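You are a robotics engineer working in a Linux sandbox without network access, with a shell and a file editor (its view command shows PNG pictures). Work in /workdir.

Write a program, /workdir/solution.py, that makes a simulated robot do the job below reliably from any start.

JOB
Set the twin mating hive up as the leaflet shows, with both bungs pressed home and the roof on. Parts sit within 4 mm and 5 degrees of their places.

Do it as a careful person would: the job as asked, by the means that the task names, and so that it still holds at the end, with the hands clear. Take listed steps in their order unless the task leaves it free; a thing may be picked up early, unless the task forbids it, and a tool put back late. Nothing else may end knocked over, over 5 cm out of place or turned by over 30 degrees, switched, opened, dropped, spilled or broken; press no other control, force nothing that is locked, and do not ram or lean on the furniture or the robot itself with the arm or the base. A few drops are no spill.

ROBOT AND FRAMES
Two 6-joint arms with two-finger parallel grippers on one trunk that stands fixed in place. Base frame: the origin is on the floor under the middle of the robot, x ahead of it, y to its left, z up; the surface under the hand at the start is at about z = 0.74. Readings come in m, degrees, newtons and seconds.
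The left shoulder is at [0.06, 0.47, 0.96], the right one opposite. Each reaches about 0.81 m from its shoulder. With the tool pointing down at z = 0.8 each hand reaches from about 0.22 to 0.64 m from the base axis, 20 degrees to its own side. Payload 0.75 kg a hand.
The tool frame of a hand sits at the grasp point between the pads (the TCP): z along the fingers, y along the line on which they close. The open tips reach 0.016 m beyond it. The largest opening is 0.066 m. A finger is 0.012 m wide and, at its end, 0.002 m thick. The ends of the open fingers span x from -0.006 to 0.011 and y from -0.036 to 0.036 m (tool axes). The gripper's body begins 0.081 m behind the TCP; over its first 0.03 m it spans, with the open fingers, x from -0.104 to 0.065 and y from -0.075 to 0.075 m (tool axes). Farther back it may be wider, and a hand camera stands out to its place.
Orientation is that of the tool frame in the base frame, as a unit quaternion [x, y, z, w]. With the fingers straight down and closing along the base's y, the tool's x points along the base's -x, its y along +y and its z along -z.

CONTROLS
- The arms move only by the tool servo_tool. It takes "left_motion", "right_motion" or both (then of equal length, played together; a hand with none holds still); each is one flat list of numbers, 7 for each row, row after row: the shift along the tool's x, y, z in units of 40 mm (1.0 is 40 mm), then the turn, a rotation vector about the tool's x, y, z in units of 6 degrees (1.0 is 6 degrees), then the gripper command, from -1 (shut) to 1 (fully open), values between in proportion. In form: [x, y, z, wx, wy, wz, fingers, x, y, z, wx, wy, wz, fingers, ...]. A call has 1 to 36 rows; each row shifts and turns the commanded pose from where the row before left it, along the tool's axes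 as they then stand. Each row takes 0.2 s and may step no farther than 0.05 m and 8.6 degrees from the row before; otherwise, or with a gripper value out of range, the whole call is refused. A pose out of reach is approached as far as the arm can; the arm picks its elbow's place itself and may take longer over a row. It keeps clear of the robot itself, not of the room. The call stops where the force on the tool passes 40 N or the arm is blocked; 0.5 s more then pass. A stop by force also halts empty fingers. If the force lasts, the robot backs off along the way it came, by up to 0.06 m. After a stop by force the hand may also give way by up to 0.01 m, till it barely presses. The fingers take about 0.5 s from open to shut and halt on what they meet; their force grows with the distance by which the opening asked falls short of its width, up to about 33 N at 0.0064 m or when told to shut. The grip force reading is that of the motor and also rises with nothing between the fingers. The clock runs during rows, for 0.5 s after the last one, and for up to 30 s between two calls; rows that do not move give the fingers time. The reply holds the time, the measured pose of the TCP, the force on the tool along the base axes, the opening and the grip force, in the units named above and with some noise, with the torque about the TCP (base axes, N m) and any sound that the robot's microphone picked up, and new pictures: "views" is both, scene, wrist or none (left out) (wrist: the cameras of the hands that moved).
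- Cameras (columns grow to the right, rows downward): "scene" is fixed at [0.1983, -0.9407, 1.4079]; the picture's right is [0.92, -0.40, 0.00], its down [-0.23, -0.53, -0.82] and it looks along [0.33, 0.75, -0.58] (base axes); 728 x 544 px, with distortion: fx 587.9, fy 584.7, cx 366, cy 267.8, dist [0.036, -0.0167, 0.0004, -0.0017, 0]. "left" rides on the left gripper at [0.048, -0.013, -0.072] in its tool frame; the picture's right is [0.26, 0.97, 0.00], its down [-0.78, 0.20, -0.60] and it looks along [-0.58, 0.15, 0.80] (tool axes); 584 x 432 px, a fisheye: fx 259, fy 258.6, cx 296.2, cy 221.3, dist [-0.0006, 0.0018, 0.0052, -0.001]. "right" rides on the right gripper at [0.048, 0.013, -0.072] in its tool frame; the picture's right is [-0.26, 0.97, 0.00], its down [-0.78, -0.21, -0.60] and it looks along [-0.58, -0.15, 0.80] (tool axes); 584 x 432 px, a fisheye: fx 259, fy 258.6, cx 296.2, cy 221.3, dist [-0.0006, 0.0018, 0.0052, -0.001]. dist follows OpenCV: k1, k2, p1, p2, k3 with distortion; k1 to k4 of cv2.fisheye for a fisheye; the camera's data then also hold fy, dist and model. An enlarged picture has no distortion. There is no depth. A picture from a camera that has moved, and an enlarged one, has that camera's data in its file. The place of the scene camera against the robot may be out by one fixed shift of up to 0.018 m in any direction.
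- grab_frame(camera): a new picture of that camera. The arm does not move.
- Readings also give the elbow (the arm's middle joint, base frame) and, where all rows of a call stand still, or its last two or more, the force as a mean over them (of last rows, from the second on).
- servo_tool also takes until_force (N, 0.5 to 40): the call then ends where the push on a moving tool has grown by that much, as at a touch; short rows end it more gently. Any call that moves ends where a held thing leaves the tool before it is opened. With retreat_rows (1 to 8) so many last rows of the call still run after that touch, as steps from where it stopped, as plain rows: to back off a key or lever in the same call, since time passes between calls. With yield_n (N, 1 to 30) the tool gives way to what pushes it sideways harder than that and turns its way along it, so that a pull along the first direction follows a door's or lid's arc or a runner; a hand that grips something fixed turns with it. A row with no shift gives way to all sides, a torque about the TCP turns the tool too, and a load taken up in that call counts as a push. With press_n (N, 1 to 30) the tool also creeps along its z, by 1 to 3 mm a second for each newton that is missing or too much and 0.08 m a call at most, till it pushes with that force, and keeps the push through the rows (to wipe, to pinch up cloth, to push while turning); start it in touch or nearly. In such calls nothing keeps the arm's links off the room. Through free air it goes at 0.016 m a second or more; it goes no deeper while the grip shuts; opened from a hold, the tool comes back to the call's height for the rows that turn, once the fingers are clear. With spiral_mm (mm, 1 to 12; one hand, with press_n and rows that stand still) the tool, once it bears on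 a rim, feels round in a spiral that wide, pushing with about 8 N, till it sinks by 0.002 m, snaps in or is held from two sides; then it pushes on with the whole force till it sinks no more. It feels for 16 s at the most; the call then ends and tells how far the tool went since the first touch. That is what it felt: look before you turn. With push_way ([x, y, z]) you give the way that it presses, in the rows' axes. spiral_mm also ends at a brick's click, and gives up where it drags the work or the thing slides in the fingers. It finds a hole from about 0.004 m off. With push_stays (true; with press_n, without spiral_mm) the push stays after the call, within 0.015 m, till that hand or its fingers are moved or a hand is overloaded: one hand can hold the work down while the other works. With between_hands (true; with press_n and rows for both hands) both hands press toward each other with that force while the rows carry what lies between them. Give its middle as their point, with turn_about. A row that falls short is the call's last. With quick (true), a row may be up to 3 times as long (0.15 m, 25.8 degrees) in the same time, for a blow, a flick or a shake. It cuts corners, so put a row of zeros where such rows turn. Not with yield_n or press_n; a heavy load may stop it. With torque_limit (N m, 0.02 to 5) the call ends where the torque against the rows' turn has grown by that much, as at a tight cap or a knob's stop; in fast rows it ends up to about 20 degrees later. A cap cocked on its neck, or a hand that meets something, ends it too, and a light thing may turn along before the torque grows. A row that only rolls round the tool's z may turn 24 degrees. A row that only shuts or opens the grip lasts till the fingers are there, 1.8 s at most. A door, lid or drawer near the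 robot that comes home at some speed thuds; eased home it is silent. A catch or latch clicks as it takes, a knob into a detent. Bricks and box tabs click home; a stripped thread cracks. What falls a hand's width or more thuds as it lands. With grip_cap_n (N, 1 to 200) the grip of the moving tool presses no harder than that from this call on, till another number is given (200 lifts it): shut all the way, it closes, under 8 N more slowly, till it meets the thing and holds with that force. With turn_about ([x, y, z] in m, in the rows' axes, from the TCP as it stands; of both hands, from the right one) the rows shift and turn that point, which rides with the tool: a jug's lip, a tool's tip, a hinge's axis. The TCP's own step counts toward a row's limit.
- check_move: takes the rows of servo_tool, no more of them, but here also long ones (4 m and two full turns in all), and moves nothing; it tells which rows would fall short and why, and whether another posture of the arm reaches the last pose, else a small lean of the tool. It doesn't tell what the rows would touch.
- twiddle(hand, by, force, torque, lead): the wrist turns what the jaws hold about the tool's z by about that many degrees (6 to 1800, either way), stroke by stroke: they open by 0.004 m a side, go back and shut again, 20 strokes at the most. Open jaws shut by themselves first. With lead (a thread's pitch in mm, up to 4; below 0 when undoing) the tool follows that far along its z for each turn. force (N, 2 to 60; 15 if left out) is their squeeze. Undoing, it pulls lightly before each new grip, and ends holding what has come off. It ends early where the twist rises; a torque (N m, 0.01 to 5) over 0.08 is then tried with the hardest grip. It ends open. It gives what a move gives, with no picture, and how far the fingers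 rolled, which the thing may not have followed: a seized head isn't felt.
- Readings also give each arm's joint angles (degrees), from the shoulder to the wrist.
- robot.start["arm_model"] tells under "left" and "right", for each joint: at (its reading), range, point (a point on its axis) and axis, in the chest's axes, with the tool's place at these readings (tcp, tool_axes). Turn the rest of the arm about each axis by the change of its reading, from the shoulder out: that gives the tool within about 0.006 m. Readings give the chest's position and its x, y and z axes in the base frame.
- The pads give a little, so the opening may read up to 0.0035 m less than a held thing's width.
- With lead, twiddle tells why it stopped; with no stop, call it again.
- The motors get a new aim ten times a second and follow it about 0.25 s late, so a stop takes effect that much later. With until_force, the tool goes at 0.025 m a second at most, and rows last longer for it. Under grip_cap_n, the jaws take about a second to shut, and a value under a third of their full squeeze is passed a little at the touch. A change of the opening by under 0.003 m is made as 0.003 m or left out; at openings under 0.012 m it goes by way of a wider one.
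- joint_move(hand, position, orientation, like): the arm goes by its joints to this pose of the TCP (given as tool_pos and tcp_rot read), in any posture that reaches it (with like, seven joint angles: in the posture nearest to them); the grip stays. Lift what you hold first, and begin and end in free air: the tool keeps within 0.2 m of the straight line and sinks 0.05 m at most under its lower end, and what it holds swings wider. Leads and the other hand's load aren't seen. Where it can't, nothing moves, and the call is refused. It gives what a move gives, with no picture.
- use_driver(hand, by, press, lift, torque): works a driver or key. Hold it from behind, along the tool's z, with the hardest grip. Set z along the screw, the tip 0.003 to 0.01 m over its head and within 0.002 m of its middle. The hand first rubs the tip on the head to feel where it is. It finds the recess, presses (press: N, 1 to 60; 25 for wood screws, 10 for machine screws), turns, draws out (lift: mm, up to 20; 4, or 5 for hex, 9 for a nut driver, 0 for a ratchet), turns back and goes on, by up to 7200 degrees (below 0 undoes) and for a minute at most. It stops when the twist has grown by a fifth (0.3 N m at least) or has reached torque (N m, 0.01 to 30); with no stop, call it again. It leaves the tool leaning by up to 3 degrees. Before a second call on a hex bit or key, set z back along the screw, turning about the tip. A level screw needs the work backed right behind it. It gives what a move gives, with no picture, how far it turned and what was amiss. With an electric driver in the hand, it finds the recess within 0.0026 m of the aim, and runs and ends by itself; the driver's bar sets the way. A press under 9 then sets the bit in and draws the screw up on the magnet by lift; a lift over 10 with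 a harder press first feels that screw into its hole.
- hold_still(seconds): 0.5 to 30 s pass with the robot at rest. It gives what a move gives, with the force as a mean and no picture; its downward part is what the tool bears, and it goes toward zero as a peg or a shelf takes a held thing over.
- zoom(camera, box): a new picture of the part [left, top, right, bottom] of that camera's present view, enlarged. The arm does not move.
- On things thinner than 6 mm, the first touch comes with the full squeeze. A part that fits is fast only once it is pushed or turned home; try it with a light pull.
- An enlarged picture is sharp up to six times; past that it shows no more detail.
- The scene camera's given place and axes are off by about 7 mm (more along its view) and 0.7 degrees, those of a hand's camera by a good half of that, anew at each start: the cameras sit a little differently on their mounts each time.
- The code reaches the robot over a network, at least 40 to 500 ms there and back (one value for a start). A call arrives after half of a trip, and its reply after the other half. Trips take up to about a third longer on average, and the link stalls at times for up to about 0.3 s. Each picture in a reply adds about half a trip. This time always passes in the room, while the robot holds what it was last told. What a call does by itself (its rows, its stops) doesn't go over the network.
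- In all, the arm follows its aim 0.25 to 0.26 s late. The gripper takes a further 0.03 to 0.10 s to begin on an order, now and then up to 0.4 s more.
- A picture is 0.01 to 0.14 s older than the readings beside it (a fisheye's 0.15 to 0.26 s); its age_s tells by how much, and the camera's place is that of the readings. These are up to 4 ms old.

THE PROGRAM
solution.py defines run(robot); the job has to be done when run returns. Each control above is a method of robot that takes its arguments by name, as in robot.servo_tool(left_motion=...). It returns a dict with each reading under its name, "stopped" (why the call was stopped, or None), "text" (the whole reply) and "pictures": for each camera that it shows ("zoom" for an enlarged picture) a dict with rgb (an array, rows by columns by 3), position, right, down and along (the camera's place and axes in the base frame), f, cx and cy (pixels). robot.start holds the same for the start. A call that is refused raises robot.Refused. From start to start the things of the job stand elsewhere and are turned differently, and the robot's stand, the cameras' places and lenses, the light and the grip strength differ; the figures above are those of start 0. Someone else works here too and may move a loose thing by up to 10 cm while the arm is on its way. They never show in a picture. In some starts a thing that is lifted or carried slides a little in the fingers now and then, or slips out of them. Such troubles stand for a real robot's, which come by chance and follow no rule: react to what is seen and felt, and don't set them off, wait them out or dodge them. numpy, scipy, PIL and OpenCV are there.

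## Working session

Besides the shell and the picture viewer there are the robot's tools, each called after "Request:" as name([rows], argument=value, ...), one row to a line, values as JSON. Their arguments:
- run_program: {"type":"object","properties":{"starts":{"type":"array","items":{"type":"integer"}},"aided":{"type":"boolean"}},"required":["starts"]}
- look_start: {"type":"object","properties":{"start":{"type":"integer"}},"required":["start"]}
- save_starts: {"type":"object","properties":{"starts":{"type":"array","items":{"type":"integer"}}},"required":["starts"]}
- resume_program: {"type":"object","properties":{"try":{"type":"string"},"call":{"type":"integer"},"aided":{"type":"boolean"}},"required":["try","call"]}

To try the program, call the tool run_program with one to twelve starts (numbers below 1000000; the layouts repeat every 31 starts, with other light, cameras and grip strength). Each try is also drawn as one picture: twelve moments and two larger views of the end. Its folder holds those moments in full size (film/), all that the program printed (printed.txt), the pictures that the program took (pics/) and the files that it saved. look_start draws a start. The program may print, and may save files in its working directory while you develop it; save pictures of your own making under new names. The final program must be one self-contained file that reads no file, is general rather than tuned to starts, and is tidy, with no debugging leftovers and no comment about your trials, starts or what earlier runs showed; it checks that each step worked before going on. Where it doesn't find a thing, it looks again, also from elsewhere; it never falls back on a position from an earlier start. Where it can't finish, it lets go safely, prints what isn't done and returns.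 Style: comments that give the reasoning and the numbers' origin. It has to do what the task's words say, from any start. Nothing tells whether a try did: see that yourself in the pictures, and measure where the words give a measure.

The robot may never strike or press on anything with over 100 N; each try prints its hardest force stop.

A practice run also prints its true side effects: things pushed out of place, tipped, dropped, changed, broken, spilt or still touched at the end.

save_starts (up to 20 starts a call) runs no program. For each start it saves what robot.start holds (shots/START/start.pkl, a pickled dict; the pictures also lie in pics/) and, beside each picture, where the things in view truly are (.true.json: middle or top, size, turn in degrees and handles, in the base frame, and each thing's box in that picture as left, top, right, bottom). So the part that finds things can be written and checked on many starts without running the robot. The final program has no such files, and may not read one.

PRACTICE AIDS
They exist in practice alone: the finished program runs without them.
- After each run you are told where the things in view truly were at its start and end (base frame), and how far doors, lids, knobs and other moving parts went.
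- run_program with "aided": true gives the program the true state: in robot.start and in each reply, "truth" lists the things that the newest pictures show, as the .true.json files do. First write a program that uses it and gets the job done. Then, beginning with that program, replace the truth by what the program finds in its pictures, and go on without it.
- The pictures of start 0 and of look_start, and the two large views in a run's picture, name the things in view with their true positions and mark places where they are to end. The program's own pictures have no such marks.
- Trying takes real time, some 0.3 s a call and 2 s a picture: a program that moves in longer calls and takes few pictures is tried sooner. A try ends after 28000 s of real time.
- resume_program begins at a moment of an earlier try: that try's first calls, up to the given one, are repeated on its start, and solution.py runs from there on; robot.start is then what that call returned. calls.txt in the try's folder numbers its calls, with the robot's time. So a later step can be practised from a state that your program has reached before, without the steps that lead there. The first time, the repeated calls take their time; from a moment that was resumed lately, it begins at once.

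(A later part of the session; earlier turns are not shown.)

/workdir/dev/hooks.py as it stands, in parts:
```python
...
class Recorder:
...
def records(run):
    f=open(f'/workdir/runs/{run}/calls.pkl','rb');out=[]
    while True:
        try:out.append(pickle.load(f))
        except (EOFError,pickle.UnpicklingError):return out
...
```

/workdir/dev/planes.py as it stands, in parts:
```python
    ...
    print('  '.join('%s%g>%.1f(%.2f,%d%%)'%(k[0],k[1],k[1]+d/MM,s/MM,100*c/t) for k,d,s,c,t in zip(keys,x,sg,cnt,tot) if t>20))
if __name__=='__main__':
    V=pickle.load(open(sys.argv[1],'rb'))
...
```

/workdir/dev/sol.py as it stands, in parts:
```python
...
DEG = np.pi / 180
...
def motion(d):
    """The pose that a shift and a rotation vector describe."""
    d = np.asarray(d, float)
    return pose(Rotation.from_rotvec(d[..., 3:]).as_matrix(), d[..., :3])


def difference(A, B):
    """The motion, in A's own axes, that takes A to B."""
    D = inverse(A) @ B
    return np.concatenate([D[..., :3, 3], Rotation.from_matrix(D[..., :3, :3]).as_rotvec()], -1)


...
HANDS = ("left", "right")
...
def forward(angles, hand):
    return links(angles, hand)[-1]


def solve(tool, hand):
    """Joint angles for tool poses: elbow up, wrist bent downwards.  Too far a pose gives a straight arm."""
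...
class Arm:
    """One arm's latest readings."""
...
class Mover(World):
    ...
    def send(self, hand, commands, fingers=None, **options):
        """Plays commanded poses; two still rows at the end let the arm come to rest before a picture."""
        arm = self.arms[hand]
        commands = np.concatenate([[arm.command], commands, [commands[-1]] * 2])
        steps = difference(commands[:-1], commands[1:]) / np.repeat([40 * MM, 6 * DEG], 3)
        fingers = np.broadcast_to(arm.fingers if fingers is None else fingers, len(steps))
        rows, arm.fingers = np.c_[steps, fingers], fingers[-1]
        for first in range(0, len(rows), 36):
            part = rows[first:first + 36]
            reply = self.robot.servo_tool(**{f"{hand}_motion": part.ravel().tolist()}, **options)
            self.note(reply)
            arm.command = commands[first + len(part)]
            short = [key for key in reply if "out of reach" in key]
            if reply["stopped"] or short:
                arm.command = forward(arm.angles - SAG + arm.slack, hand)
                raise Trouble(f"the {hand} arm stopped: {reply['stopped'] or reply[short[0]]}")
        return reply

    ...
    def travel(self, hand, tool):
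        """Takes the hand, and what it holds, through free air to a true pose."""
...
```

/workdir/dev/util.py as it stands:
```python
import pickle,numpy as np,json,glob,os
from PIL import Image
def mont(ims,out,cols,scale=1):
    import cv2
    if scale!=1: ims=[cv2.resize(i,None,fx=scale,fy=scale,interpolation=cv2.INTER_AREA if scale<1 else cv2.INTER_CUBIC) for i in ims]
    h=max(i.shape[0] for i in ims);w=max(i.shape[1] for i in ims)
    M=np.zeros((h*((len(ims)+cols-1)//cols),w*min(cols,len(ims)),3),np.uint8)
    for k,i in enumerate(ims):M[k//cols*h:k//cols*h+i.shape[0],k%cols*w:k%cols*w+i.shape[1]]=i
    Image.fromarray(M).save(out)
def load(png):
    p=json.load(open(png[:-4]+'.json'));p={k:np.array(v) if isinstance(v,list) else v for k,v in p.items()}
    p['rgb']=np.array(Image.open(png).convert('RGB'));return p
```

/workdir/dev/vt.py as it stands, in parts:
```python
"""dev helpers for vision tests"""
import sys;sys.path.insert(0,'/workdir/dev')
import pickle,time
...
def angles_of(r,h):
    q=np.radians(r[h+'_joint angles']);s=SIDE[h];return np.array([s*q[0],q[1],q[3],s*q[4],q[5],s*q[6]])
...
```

Request:
run_program(starts=[0,3,9,12,15,18], aided=true)

```text
start 0: the program ran to its end; ended at 263 s after 139 calls; force stops 0; side effects: none; picture: runs/010_start0/film.png
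truly, at the start (base frame, m): twin mating hive middle [0.577, -0.148, 0.797], turned -179.0 degrees; divider middle [0.355, 0.252, 0.8], turned 0.0 degrees; mini frame middle [0.53, 0.257, 0.799], turned 0.0 degrees; mini frame middle [0.53, 0.209, 0.799], turned 0.0 degrees; mini frame middle [0.53, 0.161, 0.799], turned 0.0 degrees; mini frame middle [0.53, 0.113, 0.799], turned 0.0 degrees; mini feeder middle [0.525, 0.022, 0.78], turned -8.0 degrees; queen guard slide middle [0.279, -0.362, 0.744], turned -120.0 degrees; inner cover middle [0.343, 0.035, 0.752], turned 10.0 degrees; mini feeder middle [0.373, 0.373, 0.78], turned -30.0 degrees; queen guard slide middle [0.375, -0.311, 0.758], turned 58.0 degrees; inner cover middle [0.324, -0.194, 0.752], turned 1.0 degrees; mating hive roof middle [0.436, -0.508, 0.775], turned 10.0 degrees; cork bung middle [0.563, -0.297, 0.749], turned -156.0 degrees; cork bung middle [0.64, -0.279, 0.749], turned -169.0 degrees
truly, at the end (base frame, m): twin mating hive middle [0.577, -0.148, 0.797], turned -179.0 degrees; divider middle [0.355, 0.252, 0.8], turned 0.0 degrees; mini frame middle [0.53, 0.257, 0.799], turned 0.0 degrees; mini frame middle [0.53, 0.209, 0.799], turned 0.0 degrees; mini frame middle [0.53, 0.161, 0.799], turned 0.0 degrees; mini frame middle [0.53, 0.113, 0.799], turned 0.0 degrees; mini feeder middle [0.525, 0.022, 0.78], turned -8.0 degrees; queen guard slide middle [0.279, -0.362, 0.744], turned -120.0 degrees; inner cover middle [0.343, 0.035, 0.752], turned 10.0 degrees; mini feeder middle [0.373, 0.373, 0.78], turned -30.0 degrees; queen guard slide middle [0.375, -0.311, 0.758], turned 58.0 degrees; inner cover middle [0.324, -0.194, 0.752], turned 1.0 degrees; mating hive roof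 middle [0.436, -0.508, 0.775], turned 10.0 degrees; cork bung middle [0.563, -0.297, 0.749], turned -156.0 degrees; cork bung middle [0.64, -0.279, 0.749], turned -169.0 degrees; comb section middle [0.319, 0.922, 0.794], turned -89.0 degrees
', 'text', '1.00 times; it has an f, cx and cy of its own', 'truth', 'pictures']
left [-14. -19. 119.  -3.  88.  -6.] [0.277 0.404 1.014]
(np.float64(0.0012165107434981273), np.float64(0.0221438982236502))
left [-29.  16.  80.   7.  93.   6.] [0.43  0.296 1.01 ]
(np.float64(0.0016802385445334534), np.float64(0.009766074947430448))
left [-57.  15.  80.   5.  97.  -4.] [0.29  0.152 1.016]
(np.float64(0.002547204413636369), np.float64(0.006843858407974243))
left [-49.  32.  62.  13.  86.  -3.] [0.43  0.114 0.972]
(np.float64(0.002984383637131557), np.float64(0.009776408193758057))
left ['3.9/0.5', '0.7/0.6', '0.7/0.5', '0.8/0.7']
left ['2.2/0.8', '2.6/0.6', '2.0/0.2', '1.9/0.1']
left ['2.2/0.4', '0.8/0.5', '0.4/0.5', '0.5/0.7']
left ['5.2/0.7', '1.0/0.4', '1.5/0.6', '1.2/0.6']
left ['1.6/0.7', '2.6/0.6', '1.5/0.9', '0.9/0.6']
left ['2.4/0.5', '2.1/0.3', '0.8/0.2', '1.9/0.5']
left ['5.6/0.5', '1.6/0.5', '1.9/0.4', '1.6/0.5']
left ['5.9/0.9', '1.0/0.5', '1.6/0.8', '1.3/0.8']
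left ['2.8/0.6', '1.1/0.3', '1.7/0.5', '0.8/0.5']
left ['4.9/1.2', '2.3/0.7', '2.4/0.9', '2.9/0.5']
left ['1.1/0.5', '0.7/0.4', '0.6/0.4', '0.6/0.2']
left ['1.8/0.6', '3.6/0.5', '0.5/0.5', '1.3/0.4']
left ['1.9/0.3', '0.5/0.4', '1.0/0.6', '2.0/0.6']
left ['5.0/0.7', '2.9/0.2', '2.6/0.3', '1.6/0.3']
right [ 22. -25. 126.  -5.  84.   3.] [ 0.255 -0.41   1.001]
(np.float64(0.0018435156336033148), np.float64(0.01620895412106552))
right [19.  6. 95.  6. 80. -6.] [ 0.415 -0.329  0.996]
(np.float64(0.0017859671637446928), np.float64(0.01652471797437141))
right [54. 15. 78. -6. 99. -6.] [ 0.307 -0.165  1.022]
(np.float64(0.0025332590698611784), np.float64(0.006009756591023787))
right [37. 34. 54.  8. 90.  7.] [ 0.461 -0.13   0.991]
(np.float64(0.002139352004132018), np.float64(0.0046471117454715))
right ['4.2/0.6', '0.3/0.6', '0.9/0.5', '2.6/0.7']
right ['3.1/0.7', '1.6/0.3', '0.9/0.5', '1.4/0.5']
right ['2.3/0.2', '0.8/0.4', '1.1/0.4', '0.6/0.5']
right ['1.3/0.5', '0.8/0.3', '1.4/0.3', '1.1/0.4']
right ['3.9/0.5', '1.7/0.5', '1.5/0.3', '2.4/0.4']
right ['1.8/0.3', '0.8/0.6', '2.2/0.5', '2.3/0.5']
right ['2.9/0.7', '1.0/0.8', '1.1/0.8', '1.6/0.4']
right ['3.4/1.0', '0.8/0.6', '1.5/0.5', '3.4/0.7']
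right ['3.1/0.4', '2.6/0.8', '4.7/1.1', '2.2/0.6']
right ['1.7/0.2', '0.5/0.7', '1.5/0.5', '1.7/0.8']
right ['3.4/0.5', '2.8/0.4', '1.4/0.4', '1.1/0.4']
right ['3.6/0.7', '0.8/0.4', '0.9/0.5', '3.3/0.2']
right ['2.5/0.4', '0.3/0.4', '0.7/0.6', '0.9/0.8']
right ['3.3/0.6', '1.8/0.6', '0.9/0.6', '0.6/0.8']

start 3: the program ran to its end; ended at 221 s after 139 calls; force stops 0; side effects: none; picture: runs/010_start3/film.png
truly, at the start (base frame, m): twin mating hive middle [0.621, 0.052, 0.797], turned -76.0 degrees; divider middle [0.405, 0.402, 0.8], turned 0.0 degrees; mini frame middle [0.58, 0.407, 0.799], turned 0.0 degrees; mini frame middle [0.58, 0.359, 0.799], turned 0.0 degrees; mini frame middle [0.58, 0.311, 0.799], turned 0.0 degrees; mini frame middle [0.58, 0.263, 0.799], turned 0.0 degrees; mini feeder middle [0.307, 0.375, 0.78], turned -92.0 degrees; queen guard slide middle [0.318, -0.178, 0.744], turned 11.0 degrees; inner cover middle [0.371, 0.184, 0.752], turned 15.0 degrees; mini feeder middle [0.489, 0.517, 0.78], turned -107.0 degrees; queen guard slide middle [0.375, -0.236, 0.744], turned 152.0 degrees; inner cover middle [0.375, -0.013, 0.752], turned 1.0 degrees; mating hive roof middle [0.596, -0.373, 0.775], turned 121.0 degrees; cork bung middle [0.339, -0.288, 0.749], turned 46.0 degrees; cork bung middle [0.717, -0.166, 0.749], turned 29.0 degrees
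truly, at the end (base frame, m): twin mating hive middle [0.621, 0.052, 0.797], turned -76.0 degrees; divider middle [0.405, 0.402, 0.8], turned 0.0 degrees; mini frame middle [0.58, 0.407, 0.799], turned 0.0 degrees; mini frame middle [0.58, 0.359, 0.799], turned 0.0 degrees; mini frame middle [0.58, 0.311, 0.799], turned 0.0 degrees; mini frame middle [0.58, 0.263, 0.799], turned 0.0 degrees; mini feeder middle [0.307, 0.375, 0.78], turned -92.0 degrees; queen guard slide middle [0.318, -0.178, 0.744], turned 11.0 degrees; inner cover middle [0.371, 0.184, 0.752], turned 15.0 degrees; mini feeder middle [0.489, 0.517, 0.78], turned -107.0 degrees; queen guard slide middle [0.375, -0.236, 0.744], turned 152.0 degrees; inner cover middle [0.375, -0.013, 0.752], turned 1.0 degrees; mating hive roof middle [0.596, -0.373, 0.775], turned 121.0 degrees; cork bung middle [0.339, -0.288, 0.749], turned 46.0 degrees; cork bung middle [0.717, -0.166, 0.749], turned 29.0 degrees
 '1.00 times; it has an f, cx and cy of its own', 'truth', 'pictures']
left [-15. -19. 119.  -3.  88.  -6.] [0.277 0.403 1.014]
(np.float64(0.0019991742706191966), np.float64(0.009794662255881152))
left [-29.  16.  80.   7.  93.   5.] [0.43  0.295 1.01 ]
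(np.float64(0.0022919236951593146), np.float64(0.0034743207409655935))
left [-57.  15.  80.   5.  97.  -4.] [0.289 0.152 1.015]
(np.float64(0.0023599186574377734), np.float64(0.008146098741663024))
left [-49.  32.  62.  13.  86.  -3.] [0.43  0.114 0.972]
(np.float64(0.0018349220830480115), np.float64(0.012370236219602523))
left ['2.9/0.7', '2.4/0.6', '3.6/0.9', '1.3/0.7']
left ['2.0/0.5', '1.9/0.4', '4.9/0.5', '1.4/0.6']
left ['3.1/0.5', '1.3/0.4', '1.0/0.5', '2.4/0.6']
left ['5.3/0.5', '1.8/0.4', '1.2/0.4', '1.3/0.5']
left ['2.0/0.7', '2.1/0.5', '1.0/0.5', '1.4/0.8']
left ['0.9/0.3', '1.7/0.4', '1.2/0.3', '0.7/0.3']
left ['5.1/0.8', '1.0/0.8', '2.4/0.2', '1.9/0.6']
left ['5.6/0.8', '2.9/0.3', '1.7/0.4', '0.7/0.3']
left ['1.4/0.4', '1.4/0.5', '3.5/0.7', '2.2/0.4']
left ['4.9/0.9', '4.4/0.9', '0.5/0.8', '2.0/0.6']
left ['5.6/0.9', '0.5/0.6', '2.3/0.8', '2.3/0.7']
left ['1.1/0.5', '0.8/0.3', '0.7/0.3', '0.5/0.4']
left ['4.3/0.7', '1.6/0.5', '1.8/0.7', '4.6/0.5']
left ['2.3/0.8', '1.3/0.7', '2.3/0.5', '2.1/0.9']
right [ 21. -25. 126.  -4.  84.   3.] [ 0.255 -0.41   1.001]
(np.float64(0.0028988655161264025), np.float64(0.020543484737765478))
right [19.  6. 95.  6. 80. -6.] [ 0.416 -0.329  0.996]
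(np.float64(0.0030959072135387012), np.float64(0.018013675840172716))
right [54. 16. 78. -6. 99. -6.] [ 0.308 -0.164  1.022]
(np.float64(0.003158207116994776), np.float64(0.009278470671106622))
right [37. 34. 54.  8. 90.  7.] [ 0.461 -0.13   0.991]
(np.float64(0.0035004630525934007), np.float64(0.0075377866272784725))
right ['4.4/0.8', '0.8/0.8', '2.8/0.3', '2.7/0.4']
right ['1.8/0.7', '1.9/0.5', '3.7/0.6', '1.4/0.7']
right ['2.6/0.4', '0.7/0.4', '0.4/0.5', '0.1/0.5']
right ['0.9/0.5', '0.5/0.4', '0.9/0.3', '0.7/0.3']
right ['3.2/0.3', '0.7/0.9', '1.4/0.9', '3.1/0.7']
right ['1.5/0.4', '1.0/0.5', '1.5/0.7', '1.4/0.7']
right ['6.5/0.9', '1.2/0.5', '0.3/0.3', '0.4/0.3']
right ['8.4/1.4', '0.9/0.6', '2.7/1.0', '1.9/0.7']
right ['2.4/0.5', '1.6/0.5', '1.7/0.6', '2.1/0.9']
right ['2.1/0.8', '3.3/0.6', '1.7/0.3', '1.0/0.3']
right ['2.2/0.2', '4.2/0.3', '0.6/0.2', '0.8/0.4']
right ['1.0/0.4', '1.1/0.3', '0.9/0.3', '0.5/0.3']
right ['4.6/0.6', '1.4/0.6', '1.4/0.5', '1.8/0.6']
right ['3.6/0.3', '0.4/0.4', '1.6/0.5', '0.3/0.4']

start 9: the program ran to its end; ended at 207 s after 139 calls; force stops 0; side effects: none; picture: runs/010_start9/film.png
truly, at the start (base frame, m): twin mating hive middle [0.611, 0.045, 0.797], turned 85.0 degrees; divider middle [0.405, 0.402, 0.8], turned 0.0 degrees; mini frame middle [0.58, 0.407, 0.799], turned 0.0 degrees; mini frame middle [0.58, 0.359, 0.799], turned 0.0 degrees; mini frame middle [0.58, 0.311, 0.799], turned 0.0 degrees; mini frame middle [0.58, 0.263, 0.799], turned 0.0 degrees; mini feeder middle [0.425, 0.247, 0.78], turned -8.0 degrees; queen guard slide middle [0.32, -0.183, 0.752], turned -139.0 degrees; inner cover middle [0.399, 0.134, 0.752], turned -2.0 degrees; mini feeder middle [0.372, 0.33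, 0.78], turned 3.0 degrees; queen guard slide middle [0.489, -0.155, 0.744], turned 81.0 degrees; inner cover middle [0.382, -0.032, 0.752], turned 0.0 degrees; mating hive roof middle [0.524, -0.372, 0.775], turned -105.0 degrees; cork bung middle [0.356, -0.261, 0.749], turned 91.0 degrees; cork bung middle [0.692, -0.171, 0.749], turned -25.0 degrees
truly, at the end (base frame, m): twin mating hive middle [0.611, 0.045, 0.797], turned 85.0 degrees; divider middle [0.405, 0.402, 0.8], turned 0.0 degrees; mini frame middle [0.58, 0.407, 0.799], turned 0.0 degrees; mini frame middle [0.58, 0.359, 0.799], turned 0.0 degrees; mini frame middle [0.58, 0.311, 0.799], turned 0.0 degrees; mini frame middle [0.58, 0.263, 0.799], turned 0.0 degrees; mini feeder middle [0.425, 0.247, 0.78], turned -8.0 degrees; queen guard slide middle [0.32, -0.183, 0.752], turned -139.0 degrees; inner cover middle [0.399, 0.134, 0.752], turned -2.0 degrees; mini feeder middle [0.372, 0.33, 0.78], turned 3.0 degrees; queen guard slide middle [0.489, -0.155, 0.744], turned 81.0 degrees; inner cover middle [0.382, -0.032, 0.752], turned 0.0 degrees; mating hive roof middle [0.524, -0.372, 0.775], turned -105.0 degrees; cork bung middle [0.356, -0.261, 0.749], turned 91.0 degrees; cork bung middle [0.692, -0.171, 0.749], turned -25.0 degrees
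'1.00 times; it has an f, cx and cy of its own', 'truth', 'pictures']
left [-15. -19. 119.  -3.  88.  -6.] [0.277 0.404 1.014]
(np.float64(0.0013251574211712264), np.float64(0.012030880483996488))
left [-29.  16.  80.   7.  93.   6.] [0.429 0.296 1.01 ]
(np.float64(0.004369109568376886), np.float64(0.009030447039179311))
left [-57.  15.  80.   5.  98.  -4.] [0.289 0.152 1.016]
(np.float64(0.0019046511760035865), np.float64(0.004561156303849745))
left [-49.  32.  62.  13.  86.  -3.] [0.43  0.114 0.972]
(np.float64(0.002452050641715852), np.float64(0.004481158281896543))
left ['1.8/0.3', '2.1/0.4', '0.5/0.3', '1.2/0.3']
left ['2.8/0.5', '1.2/0.5', '1.2/0.5', '4.8/0.6']
left ['4.1/0.3', '0.6/0.6', '2.1/0.7', '2.8/0.1']
left ['1.4/0.5', '2.5/0.4', '2.3/0.4', '0.6/0.5']
left ['3.3/0.5', '2.9/0.5', '0.8/0.6', '3.6/0.4']
left ['1.7/0.4', '0.3/0.4', '0.5/0.5', '0.6/0.6']
left ['4.1/0.6', '1.1/0.4', '1.4/0.8', '3.6/0.6']
left ['1.3/0.5', '1.8/0.7', '1.5/0.4', '3.6/0.3']
left ['1.2/0.3', '0.5/0.5', '1.5/0.5', '2.9/0.8']
left ['3.1/0.8', '1.1/0.5', '1.1/0.5', '0.4/0.5']
left ['2.3/0.6', '2.0/0.6', '2.1/0.3', '0.9/0.4']
left ['5.1/0.3', '1.3/0.4', '1.6/0.3', '2.8/0.7']
left ['1.7/0.5', '0.5/0.4', '1.5/0.4', '1.3/0.4']
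left ['1.0/0.4', '0.9/0.4', '0.9/0.5', '0.5/0.7']
right [ 22. -25. 126.  -5.  84.   3.] [ 0.255 -0.41   1.001]
(np.float64(0.0032207342283236597), np.float64(0.01839036795038961))
right [19.  6. 95.  6. 80. -6.] [ 0.415 -0.329  0.996]
(np.float64(0.003694732543366651), np.float64(0.017324561469675898))
right [ 54.  15.  78.  -6. 100.  -6.] [ 0.307 -0.165  1.022]
(np.float64(0.0022280154016928585), np.float64(0.0070502434438192456))
right [37. 34. 54.  8. 90.  7.] [ 0.461 -0.13   0.992]
(np.float64(0.002213282214911624), np.float64(0.008958923592229483))
right ['3.8/0.5', '2.0/0.4', '3.5/0.3', '2.2/0.6']
right ['3.0/0.3', '1.0/0.5', '1.2/0.2', '1.3/0.5']
right ['5.7/0.3', '1.2/0.6', '1.6/1.0', '5.1/0.4']
right ['4.7/0.6', '1.5/0.5', '2.5/0.4', '0.9/0.4']
right ['4.0/0.5', '2.9/0.6', '3.1/0.4', '0.7/0.5']
right ['2.6/0.5', '1.1/0.5', '0.8/0.6', '1.7/0.4']
right ['4.8/0.8', '1.8/0.9', '1.6/0.5', '0.9/0.4']
right ['4.8/0.8', '2.2/0.4', '4.9/0.8', '1.6/0.4']
right ['0.5/0.5', '1.2/0.4', '1.1/0.4', '0.8/0.4']
right ['7.8/1.0', '2.5/0.4', '2.4/0.4', '1.9/0.7']
right ['0.9/0.3', '2.2/0.4', '1.5/0.3', '1.1/0.2']
right ['2.2/0.2', '0.9/0.4', '0.5/0.4', '1.0/0.3']
right ['3.3/0.4', '1.1/0.4', '1.8/0.5', '3.4/0.4']
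right ['1.4/0.6', '0.8/0.4', '0.5/0.6', '0.6/0.6']

start 12: the program ran to its end; ended at 213 s after 139 calls; force stops 0; side effects: none; picture: runs/010_start12/film.png
truly, at the start (base frame, m): twin mating hive middle [0.507, -0.05, 0.797], turned -91.0 degrees; divider middle [0.355, 0.302, 0.8], turned 0.0 degrees; mini frame middle [0.53, 0.307, 0.799], turned 0.0 degrees; mini frame middle [0.53, 0.259, 0.799], turned 0.0 degrees; mini frame middle [0.53, 0.211, 0.799], turned 0.0 degrees; mini frame middle [0.53, 0.163, 0.799], turned 0.0 degrees; mini feeder middle [0.337, 0.175, 0.78], turned -173.0 degrees; queen guard slide middle [0.289, -0.255, 0.775], turned -90.0 degrees; inner cover middle [0.307, 0.05, 0.752], turned 6.0 degrees; mini feeder middle [0.321, 0.36, 0.78], turned -163.0 degrees; queen guard slide middle [0.42, -0.242, 0.744], turned 58.0 degrees; inner cover middle [0.328, -0.126, 0.752], turned 4.0 degrees; mating hive roof middle [0.43, -0.473, 0.775], turned 121.0 degrees; cork bung middle [0.536, -0.249, 0.749], turned -146.0 degrees; cork bung middle [0.61, -0.25, 0.749], turned -47.0 degrees
truly, at the end (base frame, m): twin mating hive middle [0.507, -0.05, 0.797], turned -91.0 degrees; divider middle [0.355, 0.302, 0.8], turned 0.0 degrees; mini frame middle [0.53, 0.307, 0.799], turned 0.0 degrees; mini frame middle [0.53, 0.259, 0.799], turned 0.0 degrees; mini frame middle [0.53, 0.211, 0.799], turned 0.0 degrees; mini frame middle [0.53, 0.163, 0.799], turned 0.0 degrees; mini feeder middle [0.337, 0.175, 0.78], turned -173.0 degrees; queen guard slide middle [0.289, -0.255, 0.775], turned -90.0 degrees; inner cover middle [0.307, 0.05, 0.752], turned 6.0 degrees; mini feeder middle [0.321,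 0.36, 0.78], turned -163.0 degrees; queen guard slide middle [0.42, -0.242, 0.744], turned 58.0 degrees; inner cover middle [0.328, -0.126, 0.752], turned 4.0 degrees; mating hive roof middle [0.43, -0.473, 0.775], turned 121.0 degrees; cork bung middle [0.536, -0.249, 0.749], turned -146.0 degrees; cork bung middle [0.61, -0.25, 0.749], turned -47.0 degrees; comb section middle [0.319, 0.972, 0.794], turned -89.0 degrees
 '1.00 times; it has an f, cx and cy of its own', 'truth', 'pictures']
left [-15. -19. 119.  -3.  88.  -6.] [0.277 0.404 1.014]
(np.float64(0.0011778296283356852), np.float64(0.017301967831798545))
left [-29.  16.  80.   7.  93.   5.] [0.429 0.296 1.01 ]
(np.float64(0.0019296779066534436), np.float64(0.004809923514152999))
left [-57.  15.  80.   5.  98.  -4.] [0.289 0.152 1.016]
(np.float64(0.0025446999922818995), np.float64(0.006962555127657261))
left [-49.  32.  62.  13.  86.  -3.] [0.43  0.114 0.972]
(np.float64(0.00309253279012478), np.float64(0.0012531759030248804))
left ['5.9/0.1', '2.3/0.7', '1.3/0.5', '1.7/0.8']
left ['2.8/0.8', '2.9/0.6', '1.4/0.7', '2.8/1.0']
left ['2.5/0.4', '0.8/0.5', '0.2/0.5', '0.2/0.5']
left ['6.2/0.9', '1.7/0.5', '1.2/0.8', '1.1/0.5']
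left ['2.6/0.8', '1.2/0.8', '1.3/0.7', '0.9/0.6']
left ['4.5/0.7', '0.8/0.6', '1.6/0.6', '2.1/0.5']
left ['5.3/0.7', '0.5/0.4', '0.4/0.5', '1.7/0.6']
left ['7.1/1.5', '1.0/0.7', '1.1/0.4', '0.4/0.4']
left ['1.3/0.5', '0.4/0.6', '3.9/0.6', '0.7/0.6']
left ['2.4/0.6', '1.5/0.6', '3.2/0.7', '0.9/0.6']
left ['3.8/0.4', '1.9/0.4', '3.6/0.6', '0.6/0.3']
left ['3.9/0.5', '2.7/0.8', '2.6/0.5', '1.9/0.5']
left ['4.4/0.4', '1.7/0.5', '2.6/0.6', '3.0/0.8']
left ['3.5/0.8', '2.9/0.8', '2.5/0.7', '1.3/0.6']
right [ 21. -25. 126.  -4.  84.   3.] [ 0.255 -0.41   1.001]
(np.float64(0.0021640803564443325), np.float64(0.02307631308862914))
right [19.  6. 95.  6. 80. -6.] [ 0.415 -0.329  0.996]
(np.float64(0.0018394648499483422), np.float64(0.018817792831364824))
right [ 54.  16.  78.  -6. 100.  -6.] [ 0.307 -0.164  1.022]
(np.float64(0.004138704955958918), np.float64(0.008630649640962038))
right [37. 34. 54.  8. 90.  7.] [ 0.461 -0.13   0.991]
(np.float64(0.00345008176923055), np.float64(0.013095864170176509))
right ['3.8/0.9', '1.5/0.4', '0.8/0.2', '0.8/0.2']
right ['4.4/0.5', '2.2/0.6', '4.2/0.5', '2.7/0.5']
right ['2.6/0.5', '3.0/0.7', '1.8/0.4', '0.7/0.6']
right ['2.9/0.8', '1.3/0.5', '2.9/0.9', '2.6/0.9']
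right ['1.5/0.5', '1.9/0.6', '0.2/0.8', '1.0/0.4']
right ['4.0/0.6', '1.2/0.6', '1.6/0.5', '0.8/0.7']
right ['5.7/0.7', '1.0/0.3', '0.5/0.7', '0.5/0.7']
right ['6.5/1.0', '1.1/0.5', '1.6/0.3', '0.3/0.3']
right ['2.3/0.5', '0.6/0.5', '0.7/0.4', '0.6/0.5']
right ['4.5/0.8', '1.4/0.7', '1.1/0.5', '0.1/0.9']
right ['5.3/0.5', '2.8/0.7', '2.2/0.3', '1.2/0.7']
right ['4.8/1.0', '1.0/0.4', '1.3/0.5', '2.1/0.6']
right ['1.5/0.3', '1.4/0.3', '0.5/0.3', '0.9/0.6']
right ['4.1/0.4', '0.2/0.4', '0.6/0.4', '0.2/0.6']

start 15: the program ran to its end; ended at 207 s after 139 calls; force stops 0; side effects: none; picture: runs/010_start15/film.png
truly, at the start (base frame, m): twin mating hive middle [0.63, -0.05, 0.797], turned 97.0 degrees; divider middle [0.405, 0.302, 0.8], turned 0.0 degrees; mini frame middle [0.58, 0.307, 0.799], turned 0.0 degrees; mini frame middle [0.58, 0.259, 0.799], turned 0.0 degrees; mini frame middle [0.58, 0.211, 0.799], turned 0.0 degrees; mini frame middle [0.58, 0.163, 0.799], turned 0.0 degrees; mini feeder middle [0.608, 0.452, 0.78], turned -103.0 degrees; queen guard slide middle [0.313, -0.271, 0.744], turned -168.0 degrees; inner cover middle [0.402, 0.041, 0.752], turned -29.0 degrees; mini feeder middle [0.544, 0.448, 0.78], turned -89.0 degrees; queen guard slide middle [0.429, -0.24, 0.757], turned 50.0 degrees; inner cover middle [0.398, -0.128, 0.752], turned 91.0 degrees; mating hive roof middle [0.593, -0.44, 0.775], turned 161.0 degrees; cork bung middle [0.526, -0.245, 0.749], turned -100.0 degrees; cork bung middle [0.599, -0.274, 0.749], turned -28.0 degrees
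truly, at the end (base frame, m): twin mating hive middle [0.63, -0.05, 0.797], turned 97.0 degrees; divider middle [0.405, 0.302, 0.8], turned 0.0 degrees; mini frame middle [0.58, 0.307, 0.799], turned 0.0 degrees; mini frame middle [0.58, 0.259, 0.799], turned 0.0 degrees; mini frame middle [0.58, 0.211, 0.799], turned 0.0 degrees; mini frame middle [0.58, 0.163, 0.799], turned 0.0 degrees; mini feeder middle [0.608, 0.452, 0.78], turned -103.0 degrees; queen guard slide middle [0.313, -0.271, 0.744], turned -168.0 degrees; inner cover middle [0.402, 0.041, 0.752], turned -29.0 degrees; mini feeder middle [0.544, 0.448, 0.78], turned -89.0 degrees; queen guard slide middle [0.429, -0.24, 0.757], turned 50.0 degrees; inner cover middle [0.398, -0.128, 0.752], turned 91.0 degrees; mating hive roof middle [0.593, -0.44, 0.775], turned 161.0 degrees; cork bung middle [0.526, -0.245, 0.749], turned -100.0 degrees; cork bung middle [0.599, -0.274, 0.749], turned -28.0 degrees; comb section middle [0.369, 0.972, 0.794], turned -89.0 degrees
ext', '1.00 times; it has an f, cx and cy of its own', 'truth', 'pictures']
left [-15. -19. 119.  -3.  88.  -6.] [0.277 0.404 1.014]
(np.float64(0.0021405527703163554), np.float64(0.012794656325523996))
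left [-29.  16.  80.   7.  93.   5.] [0.43  0.296 1.01 ]
(np.float64(0.001538737664976482), np.float64(0.0038241867024208487))
left [-57.  15.  80.   5.  97.  -4.] [0.289 0.152 1.016]
(np.float64(0.0017019136341229737), np.float64(0.005662074589865427))
left [-49.  32.  62.  13.  86.  -3.] [0.43  0.114 0.972]
(np.float64(0.0033174893043816387), np.float64(0.005647258152324198))
left ['4.7/0.3', '0.8/0.3', '1.7/0.3', '0.4/0.9']
left ['2.3/0.8', '2.0/0.2', '2.0/0.3', '1.5/0.2']
left ['4.4/0.4', '0.7/0.4', '1.3/0.4', '1.7/0.4']
left ['5.7/0.2', '1.6/0.7', '1.5/0.4', '0.3/0.5']
left ['3.3/0.8', '1.3/0.6', '2.4/0.6', '3.2/0.3']
left ['1.0/0.1', '3.3/0.7', '0.5/0.4', '1.5/0.9']
left ['4.7/0.5', '1.6/0.6', '2.0/0.6', '1.1/0.4']
left ['2.5/0.5', '0.9/0.5', '1.6/0.6', '0.7/0.6']
left ['2.6/0.7', '1.3/0.6', '3.0/1.0', '3.8/0.9']
left ['2.0/0.5', '1.0/0.6', '0.5/0.7', '1.6/0.3']
left ['4.9/1.1', '2.3/0.6', '1.7/0.4', '2.1/0.6']
left ['1.9/0.4', '1.3/0.5', '1.3/0.3', '1.2/0.7']
left ['1.8/0.3', '0.1/0.4', '0.8/0.5', '0.7/0.5']
left ['6.3/1.3', '1.5/0.8', '1.6/0.6', '0.8/0.5']
right [ 22. -25. 126.  -5.  84.   3.] [ 0.255 -0.41   1.001]
(np.float64(0.0017914264906767144), np.float64(0.02551755304415701))
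right [19.  6. 95.  6. 80. -6.] [ 0.415 -0.329  0.997]
(np.float64(0.003300345178817621), np.float64(0.017205560701855607))
right [54. 15. 78. -6. 99. -6.] [ 0.307 -0.165  1.022]
(np.float64(0.004001861421994255), np.float64(0.009054828290036203))
right [37. 34. 54.  8. 90.  7.] [ 0.461 -0.13   0.992]
(np.float64(0.004788770013871268), np.float64(0.010133135359384114))
right ['4.9/0.6', '0.3/0.3', '0.2/0.4', '2.5/0.7']
right ['3.7/0.5', '0.5/0.5', '0.8/0.8', '0.5/1.0']
right ['4.8/0.3', '1.5/0.4', '1.5/0.7', '2.9/0.7']
right ['3.0/0.3', '1.6/0.4', '0.8/0.3', '0.9/0.4']
right ['3.3/0.2', '0.5/0.3', '0.7/0.3', '3.0/0.4']
right ['3.1/0.5', '1.1/0.6', '0.8/0.6', '1.4/0.6']
right ['5.8/0.6', '1.2/0.3', '0.7/0.4', '1.0/0.6']
right ['8.1/1.4', '0.5/0.6', '1.2/0.7', '1.4/0.6']
right ['3.6/1.0', '3.8/0.7', '2.3/0.8', '0.9/0.8']
right ['2.1/0.4', '1.8/0.4', '1.5/0.7', '1.6/0.9']
right ['3.5/0.9', '0.9/0.3', '2.2/0.4', '1.5/0.2']
right ['5.2/0.3', '1.1/0.7', '4.9/0.5', '1.0/0.3']
right ['2.4/0.8', '1.1/0.4', '0.8/0.7', '2.2/1.1']
right ['4.4/1.0', '1.1/0.5', '1.6/0.6', '3.2/0.8']

start 18: the program ran to its end; ended at 216 s after 140 calls; force stops 0; side effects: none; picture: runs/010_start18/film.png
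truly, at the start (base frame, m): twin mating hive middle [0.617, 0.132, 0.797], turned 176.0 degrees; divider middle [0.405, 0.402, 0.8], turned 0.0 degrees; mini frame middle [0.58, 0.407, 0.799], turned 0.0 degrees; mini frame middle [0.58, 0.359, 0.799], turned 0.0 degrees; mini frame middle [0.58, 0.311, 0.799], turned 0.0 degrees; mini frame middle [0.58, 0.263, 0.799], turned 0.0 degrees; mini feeder middle [0.383, 0.317, 0.78], turned -163.0 degrees; queen guard slide middle [0.577, -0.086, 0.744], turned 155.0 degrees; inner cover middle [0.356, 0.158, 0.752], turned -174.0 degrees; mini feeder middle [0.419, 0.496, 0.78], turned 27.0 degrees; queen guard slide middle [0.341, -0.24, 0.744], turned -133.0 degrees; inner cover middle [0.383, -0.033, 0.752], turned 0.0 degrees; mating hive roof middle [0.607, -0.369, 0.775], turned 155.0 degrees; cork bung middle [0.596, -0.15, 0.749], turned -121.0 degrees; cork bung middle [0.514, -0.002, 0.749], turned 72.0 degrees
truly, at the end (base frame, m): twin mating hive middle [0.617, 0.132, 0.797], turned 176.0 degrees; divider middle [0.405, 0.402, 0.8], turned 0.0 degrees; mini frame middle [0.58, 0.407, 0.799], turned 0.0 degrees; mini frame middle [0.58, 0.359, 0.799], turned 0.0 degrees; mini frame middle [0.58, 0.311, 0.799], turned 0.0 degrees; mini frame middle [0.58, 0.263, 0.799], turned 0.0 degrees; mini feeder middle [0.383, 0.317, 0.78], turned -163.0 degrees; queen guard slide middle [0.577, -0.086, 0.744], turned 155.0 degrees; inner cover middle [0.356, 0.158, 0.752], turned -174.0 degrees; mini feeder middle [0.419, 0.496, 0.78], turned 27.0 degrees; queen guard slide middle [0.341, -0.24, 0.744], turned -133.0 degrees; inner cover middle [0.383, -0.033, 0.752], turned 0.0 degrees; mating hive roof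 middle [0.607, -0.369, 0.775], turned 155.0 degrees; cork bung middle [0.596, -0.15, 0.749], turned -121.0 degrees; cork bung middle [0.514, -0.002, 0.749], turned 72.0 degrees
'1.00 times; it has an f, cx and cy of its own', 'truth', 'pictures']
left [-15. -19. 119.  -3.  88.  -6.] [0.279 0.404 1.014]
(np.float64(0.0014335021902668482), np.float64(0.011776996090495977))
left [-29.  16.  79.   7.  93.   5.] [0.431 0.295 1.01 ]
(np.float64(0.002767054129763752), np.float64(0.004636091206504988))
left [-57.  15.  79.   5.  98.  -4.] [0.29  0.151 1.016]
(np.float64(0.00047414741553736576), np.float64(0.007950925833029084))
left [-49.  32.  61.  13.  86.  -3.] [0.431 0.113 0.972]
(np.float64(0.001996116142523419), np.float64(0.007791053407037636))
left ['3.7/0.9', '0.6/0.5', '0.7/0.7', '0.8/0.6']
left ['3.3/0.9', '1.2/0.6', '1.8/0.7', '1.4/0.5']
left ['1.7/0.2', '0.9/0.4', '1.0/0.4', '1.1/0.4']
left ['3.7/0.3', '0.9/0.4', '2.7/0.5', '2.5/0.6']
left ['1.4/0.5', '1.5/0.5', '2.2/0.6', '1.6/0.5']
left ['0.4/0.4', '0.4/0.5', '0.4/0.5', '0.5/0.6']
left ['4.2/0.4', '2.2/0.4', '2.2/0.8', '0.6/0.8']
left ['3.2/0.7', '1.3/0.2', '0.4/0.3', '0.3/0.3']
left ['0.7/0.4', '0.4/0.4', '1.7/0.3', '1.6/0.1']
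left ['3.5/0.9', '1.7/0.7', '2.9/0.8', '1.0/0.2']
left ['4.5/0.6', '0.5/0.6', '3.2/0.4', '2.8/0.5']
left ['3.8/0.7', '1.1/0.7', '1.1/0.7', '0.9/0.8']
left ['2.7/0.3', '0.3/0.4', '0.2/0.4', '0.3/0.4']
left ['6.4/1.1', '2.7/0.6', '3.3/0.5', '1.6/0.4']
right [ 22. -25. 126.  -4.  84.   3.] [ 0.256 -0.409  1.001]
(np.float64(0.0029956614376763103), np.float64(0.025385986747999356))
right [19.  6. 95.  6. 80. -6.] [ 0.416 -0.328  0.997]
(np.float64(0.0028008177011697956), np.float64(0.01642874166775256))
right [ 54.  16.  78.  -6. 100.  -6.] [ 0.307 -0.164  1.022]
(np.float64(0.004574330026169986), np.float64(0.007938962569932343))
right [37. 34. 54.  8. 90.  7.] [ 0.461 -0.13   0.992]
(np.float64(0.004405157301053475), np.float64(0.017150242562934757))
right ['3.9/0.7', '1.6/0.5', '0.5/0.6', '3.2/0.8']
right ['3.4/0.6', '1.2/0.6', '3.1/0.2', '1.8/0.4']
right ['1.0/0.4', '0.5/0.4', '0.3/0.3', '0.2/0.2']
right ['1.1/0.3', '1.5/0.4', '0.9/0.2', '0.8/0.2']
right ['4.8/0.5', '0.7/0.6', '2.8/0.5', '0.9/0.5']
right ['2.0/0.4', '0.3/1.0', '1.8/0.4', '0.9/0.6']
right ['4.7/0.6', '2.0/0.6', '0.9/0.5', '0.7/0.5']
right ['4.6/1.1', '3.0/0.8', '2.5/0.4', '2.5/0.5']
right ['3.0/0.5', '1.9/0.4', '0.5/0.5', '1.7/0.4']
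right ['4.1/0.7', '1.1/0.5', '0.9/0.4', '0.8/0.4']
right ['5.2/0.7', '1.0/0.4', '1.3/0.4', '1.2/0.6']
right ['1.5/0.4', '0.4/0.2', '0.5/0.4', '0.9/0.2']
right ['3.9/0.6', '1.0/0.5', '0.8/0.7', '2.1/0.6']
right ['2.5/0.5', '1.1/0.5', '1.1/0.5', '2.2/0.6']
```

```bash
cd /workdir; cat > dev/j1.py <<'E'
from vt import *
from hooks import *
def track(run):
    R=records(run);cmd={h:Arm(h,R[0][2]).read for h in HANDS};out={h:[] for h in HANDS}
    for m,k,r in R[1:]:
        if m!='servo_tool':continue
        for h in HANDS:
            if h+'_motion' in k:
                rows=np.array(k[h+'_motion']).reshape(-1,7);cs=[]
                for row in rows:cmd[h]=cmd[h]@motion(row[:6]*np.repeat([.04,6*DEG],3));cs.append(solve(cmd[h],h))
                out[h].append((np.degrees(cs),np.degrees(Arm(h,r).angles),np.degrees(angles_of(r,h)),r))
    return out
if __name__=='__main__':
    o=track(sys.argv[1])[sys.argv[2]]
    for (c0,a0,q0,_),(c,a,q,r) in list(zip(o[:-1],o[1:]))[4:40]:
        print('%2d'%len(c),'dc',' '.join('%5.2f'%x for x in c[-1]-c0[-1]),'| da',' '.join('%5.2f'%x for x in a-a0),'| a-c',' '.join('%5.2f'%x for x in a-c[-1]))
E
cd dev; python j1.py 010_start9 left
```

```text
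 8 dc -3.10 -4.61 10.52 -0.00 -5.76 -5.78 | da -3.16 -3.19  9.43  0.30 -5.23 -5.44 | a-c  0.00  1.52 -1.27 -0.05  0.94  0.20
 3 dc  0.46 -0.41  0.62 -0.00 -0.53  0.00 | da  0.45 -0.44  0.83 -0.13 -0.66  0.10 | a-c  0.00  1.48 -1.06 -0.18  0.81  0.30
 3 dc -0.46 -0.04 -0.61  0.00 -0.00 -0.00 | da -0.24 -0.10 -0.02  0.07 -0.22  0.10 | a-c  0.22  1.42 -0.47 -0.10  0.59  0.40
 3 dc  0.13 -0.06  0.61 -0.00  0.00 -0.00 | da -0.00 -0.12  0.44  0.01 -0.30 -0.07 | a-c  0.09  1.36 -0.64 -0.09  0.28  0.33
 6 dc  0.18 -0.11 -4.70 -1.36  5.88  3.20 | da -0.03 -0.08 -3.92 -1.20  5.35  2.83 | a-c -0.12  1.39  0.14  0.06 -0.24 -0.04
 3 dc  0.21 -0.05 -0.29  0.00 -0.00  0.00 | da  0.21 -0.07 -0.32 -0.01  0.35  0.13 | a-c -0.12  1.38  0.12  0.05  0.10  0.09
 3 dc  0.00  1.20 -0.28 -0.00 -0.00 -0.00 | da  0.03 -0.03 -0.02 -0.10 -0.01  0.05 | a-c -0.09  0.14  0.38 -0.05  0.09  0.14
 3 dc -0.44  0.24 -0.22  0.95  0.00  0.00 | da -0.25  0.05 -0.70  0.95  0.15 -0.15 | a-c  0.11 -0.04 -0.10 -0.05  0.25 -0.01
 4 dc -0.16 -1.65  2.87  0.96 -2.53 -2.79 | da -0.05 -0.44  2.73  0.76 -2.82 -2.35 | a-c  0.22  1.17 -0.24 -0.25 -0.04  0.43
 3 dc -0.02 -0.22 -0.88  0.00  1.29  0.00 | da -0.01 -0.38 -0.10 -0.06  0.62 -0.34 | a-c  0.23  1.01  0.55 -0.31 -0.72  0.09
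 3 dc  0.16  1.07 -0.14  0.00 -0.00 -0.00 | da -0.05  0.02 -0.24  0.18  0.60 -0.08 | a-c  0.02 -0.04  0.45 -0.14 -0.11  0.00
 3 dc -0.16  0.38 -0.42 -0.00  0.00  0.99 | da -0.08  0.11 -0.51  0.00  0.07  0.70 | a-c  0.10 -0.31  0.36 -0.13 -0.04 -0.28
 6 dc  0.67  1.27  2.38 -1.75 -3.36  0.89 | da  0.52  1.37  1.65 -1.64 -2.99  1.28 | a-c -0.06 -0.21 -0.37 -0.03  0.33  0.11
 3 dc  0.06 -1.18  0.30 -0.00  0.00 -0.00 | da  0.06 -0.00  0.49  0.05 -0.32 -0.18 | a-c -0.06  0.97 -0.18  0.02  0.01 -0.07
 3 dc -0.15 -0.35  0.09  0.00 -0.00 -0.00 | da  0.02 -0.07  0.07 -0.06  0.09  0.04 | a-c  0.11  1.25 -0.20 -0.03  0.11 -0.03
 3 dc -0.14 -0.23 -0.57  0.00 -0.00 -0.00 | da -0.08 -0.20 -0.14  0.07 -0.02  0.09 | a-c  0.16  1.28  0.23  0.03  0.09  0.06
 7 dc  0.21  1.23 -5.05  1.76  5.45 -1.08 | da  0.09  0.05 -5.24  1.53  5.38 -0.86 | a-c  0.05  0.10  0.04 -0.20  0.02  0.28
 3 dc -0.37  0.42 -0.18  0.00 -0.00  0.00 | da -0.21  0.01 -0.06  0.05 -0.02 -0.11 | a-c  0.21 -0.31  0.16 -0.15 -0.00  0.18
 3 dc  0.07  0.40 -0.10  0.00  0.00  0.00 | da  0.03  0.68 -0.65 -0.12  0.42 -0.03 | a-c  0.17 -0.03 -0.39 -0.27  0.42  0.15
 3 dc  0.23 -1.51  1.41 -0.00 -1.33 -0.00 | da -0.01 -0.07  0.85  0.18 -1.09  0.12 | a-c -0.08  1.42 -0.95 -0.09  0.66  0.27
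 4 dc -0.29 -0.90  2.07 -0.00 -1.27  1.51 | da -0.14 -0.97  2.39 -0.02 -1.42  0.92 | a-c  0.07  1.35 -0.62 -0.11  0.51 -0.33
 3 dc  0.38 -0.01 -0.69  0.00 -0.00 -0.00 | da  0.14 -0.03 -0.11 -0.05 -0.06  0.26 | a-c -0.18  1.33 -0.04 -0.16  0.45 -0.07
 3 dc  0.01 -0.02 -0.03  0.00 -0.00 -0.00 | da  0.04 -0.05  0.00  0.05 -0.06  0.03 | a-c -0.14  1.29 -0.01 -0.11  0.40 -0.04
 3 dc -0.32  0.31  0.24  0.00  0.00  0.00 | da -0.02  0.01 -0.08  0.01  0.05  0.15 | a-c  0.16  1.00 -0.33 -0.10  0.45  0.11
 6 dc  1.02  1.53  3.18 -1.40 -4.00 -1.72 | da  0.71  0.35  2.90 -1.06 -3.92 -1.53 | a-c -0.15 -0.19 -0.61  0.24  0.52  0.30
 3 dc  0.12  0.52 -0.59 -0.00 -0.00 -0.00 | da  0.18  0.68 -0.17 -0.07  0.07  0.15 | a-c -0.08 -0.03 -0.19  0.17  0.60  0.45
 3 dc -0.30 -1.12  0.11 -0.00  0.00 -0.00 | da  0.03  0.01 -0.06 -0.25 -0.21 -0.20 | a-c  0.25  1.11 -0.35 -0.08  0.39  0.25
 3 dc -0.16 -0.24  0.67  0.98 -0.00  0.00 | da -0.09 -0.13  0.67  0.84 -0.08 -0.01 | a-c  0.31  1.22 -0.36 -0.22  0.32  0.24
 7 dc -0.48 -1.36 -3.17  0.00  3.96  1.07 | da -0.65 -1.16 -2.81  0.14  3.73  0.55 | a-c  0.14  1.42  0.01 -0.08  0.09 -0.27
 3 dc  0.37 -0.04 -0.10  0.00 -0.00  0.00 | da  0.21 -0.02 -0.41  0.04  0.23  0.64 | a-c -0.02  1.44 -0.30 -0.04  0.32  0.37
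 3 dc -0.37 -0.18  1.06 -0.00 -1.00 -1.12 | da -0.20 -0.30  0.95 -0.04 -1.07 -1.12 | a-c  0.15  1.32 -0.41 -0.08  0.25  0.37
 3 dc  0.37  1.12 -0.90 -0.00  1.07  1.00 | da  0.02 -0.01 -0.85  0.01  1.21  0.51 | a-c -0.19  0.19 -0.37 -0.08  0.40 -0.11
 4 dc  0.77  0.13  0.77 -1.97 -0.00  1.30 | da  0.78 -0.05  0.38 -1.73 -0.04  1.34 | a-c -0.18  0.00 -0.75  0.16  0.36 -0.07
 3 dc  0.10  0.16 -0.61 -0.00  0.00  0.00 | da  0.21  0.13 -0.16 -0.16  0.03  0.23 | a-c -0.08 -0.02 -0.30  0.01  0.39  0.16
 3 dc -0.30  0.04  0.09  0.00 -0.00  0.00 | da -0.19 -0.05  0.11 -0.04 -0.18 -0.21 | a-c  0.03 -0.11 -0.28 -0.04  0.21 -0.05
 3 dc -0.02  0.00  0.52  0.96  0.00  0.00 | da -0.03  0.01  0.48  0.71  0.15  0.01 | a-c  0.02 -0.10 -0.32 -0.28  0.36 -0.04
```

```bash
cd /workdir; cat > solution.py <<'E'
import os;os.environ['OMP_NUM_THREADS']='1'
import sys;sys.path.insert(0,'/workdir/dev')
from sol import *
from hooks import Recorder
import pickle
def run(robot):
    robot=Recorder(robot);w=Mover(robot);rng=np.random.default_rng(1)
    base={'left':np.radians([-35,35,55,25,70,10]),'right':np.radians([25,15,90,-20,60,40])}
    for h in HANDS:w.travel(h,forward(base[h],h))
    cmd={h:w.arms[h].command for h in HANDS};out=[]
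    def go(tag,seq):
        k={}
        for h in HANDS:
            C=np.concatenate([[cmd[h]],forward(base[h]+np.radians(seq),h)]);cmd[h]=C[-1]
            k[h+'_motion']=np.c_[difference(C[:-1],C[1:])/np.repeat([.04,6*DEG],3),np.ones(len(seq))].ravel().tolist()
        r=robot.servo_tool(**k);out.append((tag,seq[-1],[np.degrees(Arm(h,r).angles-base[h]) for h in HANDS]))
    q=np.zeros(6);go('init',np.array([q]*3))
    for i in range(8):go('still',np.array([q]*3))
    for d in [1]*30+[-1]*30:
        q=q+d*np.array([.04,.1,.1,.1,.1,.1]);go('stair',np.array([q]*3))
    F=np.array([.2,.8,.5,.35,.5,.4])
    for amp,n,half in((1.5,8,2),(2.2,14,2),(2,8,1),(3,24,1),(1.5,6,3),(1.6,10,3)):
        for i in range(12):
            q2=rng.normal(size=6)*[.3,.4,.7,.7,.7,.7]
            seq=[q+(q2-q)*u for u in(.5,1)]+[q2+F*amp*(1-j/n)*(-1)**j for j in range(n) for _ in range(half)]+[q2]*2
            q=q2;go(f'dither {amp} {n} {half}',np.array(seq))
    for rows,size in((4,1),(12,1),(24,1),(12,2.5)):
        for i in range(12):
            q2=rng.normal(size=6)*[.3,.4,.7,.7,.7,.7];pre=q2-size*(2*F+.2)
            seq=[q+(pre-q)*u for u in(.33,.66,1,1,1)]+[pre+(q2-pre)*u for u in np.linspace(0,1,rows+1)[1:]]+[q2]*2
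            q=q2;go(f'ramp {rows} {size}',np.array(seq))
    pickle.dump(out,open('out.pkl','wb'))
E
```

```text
(no output)
```

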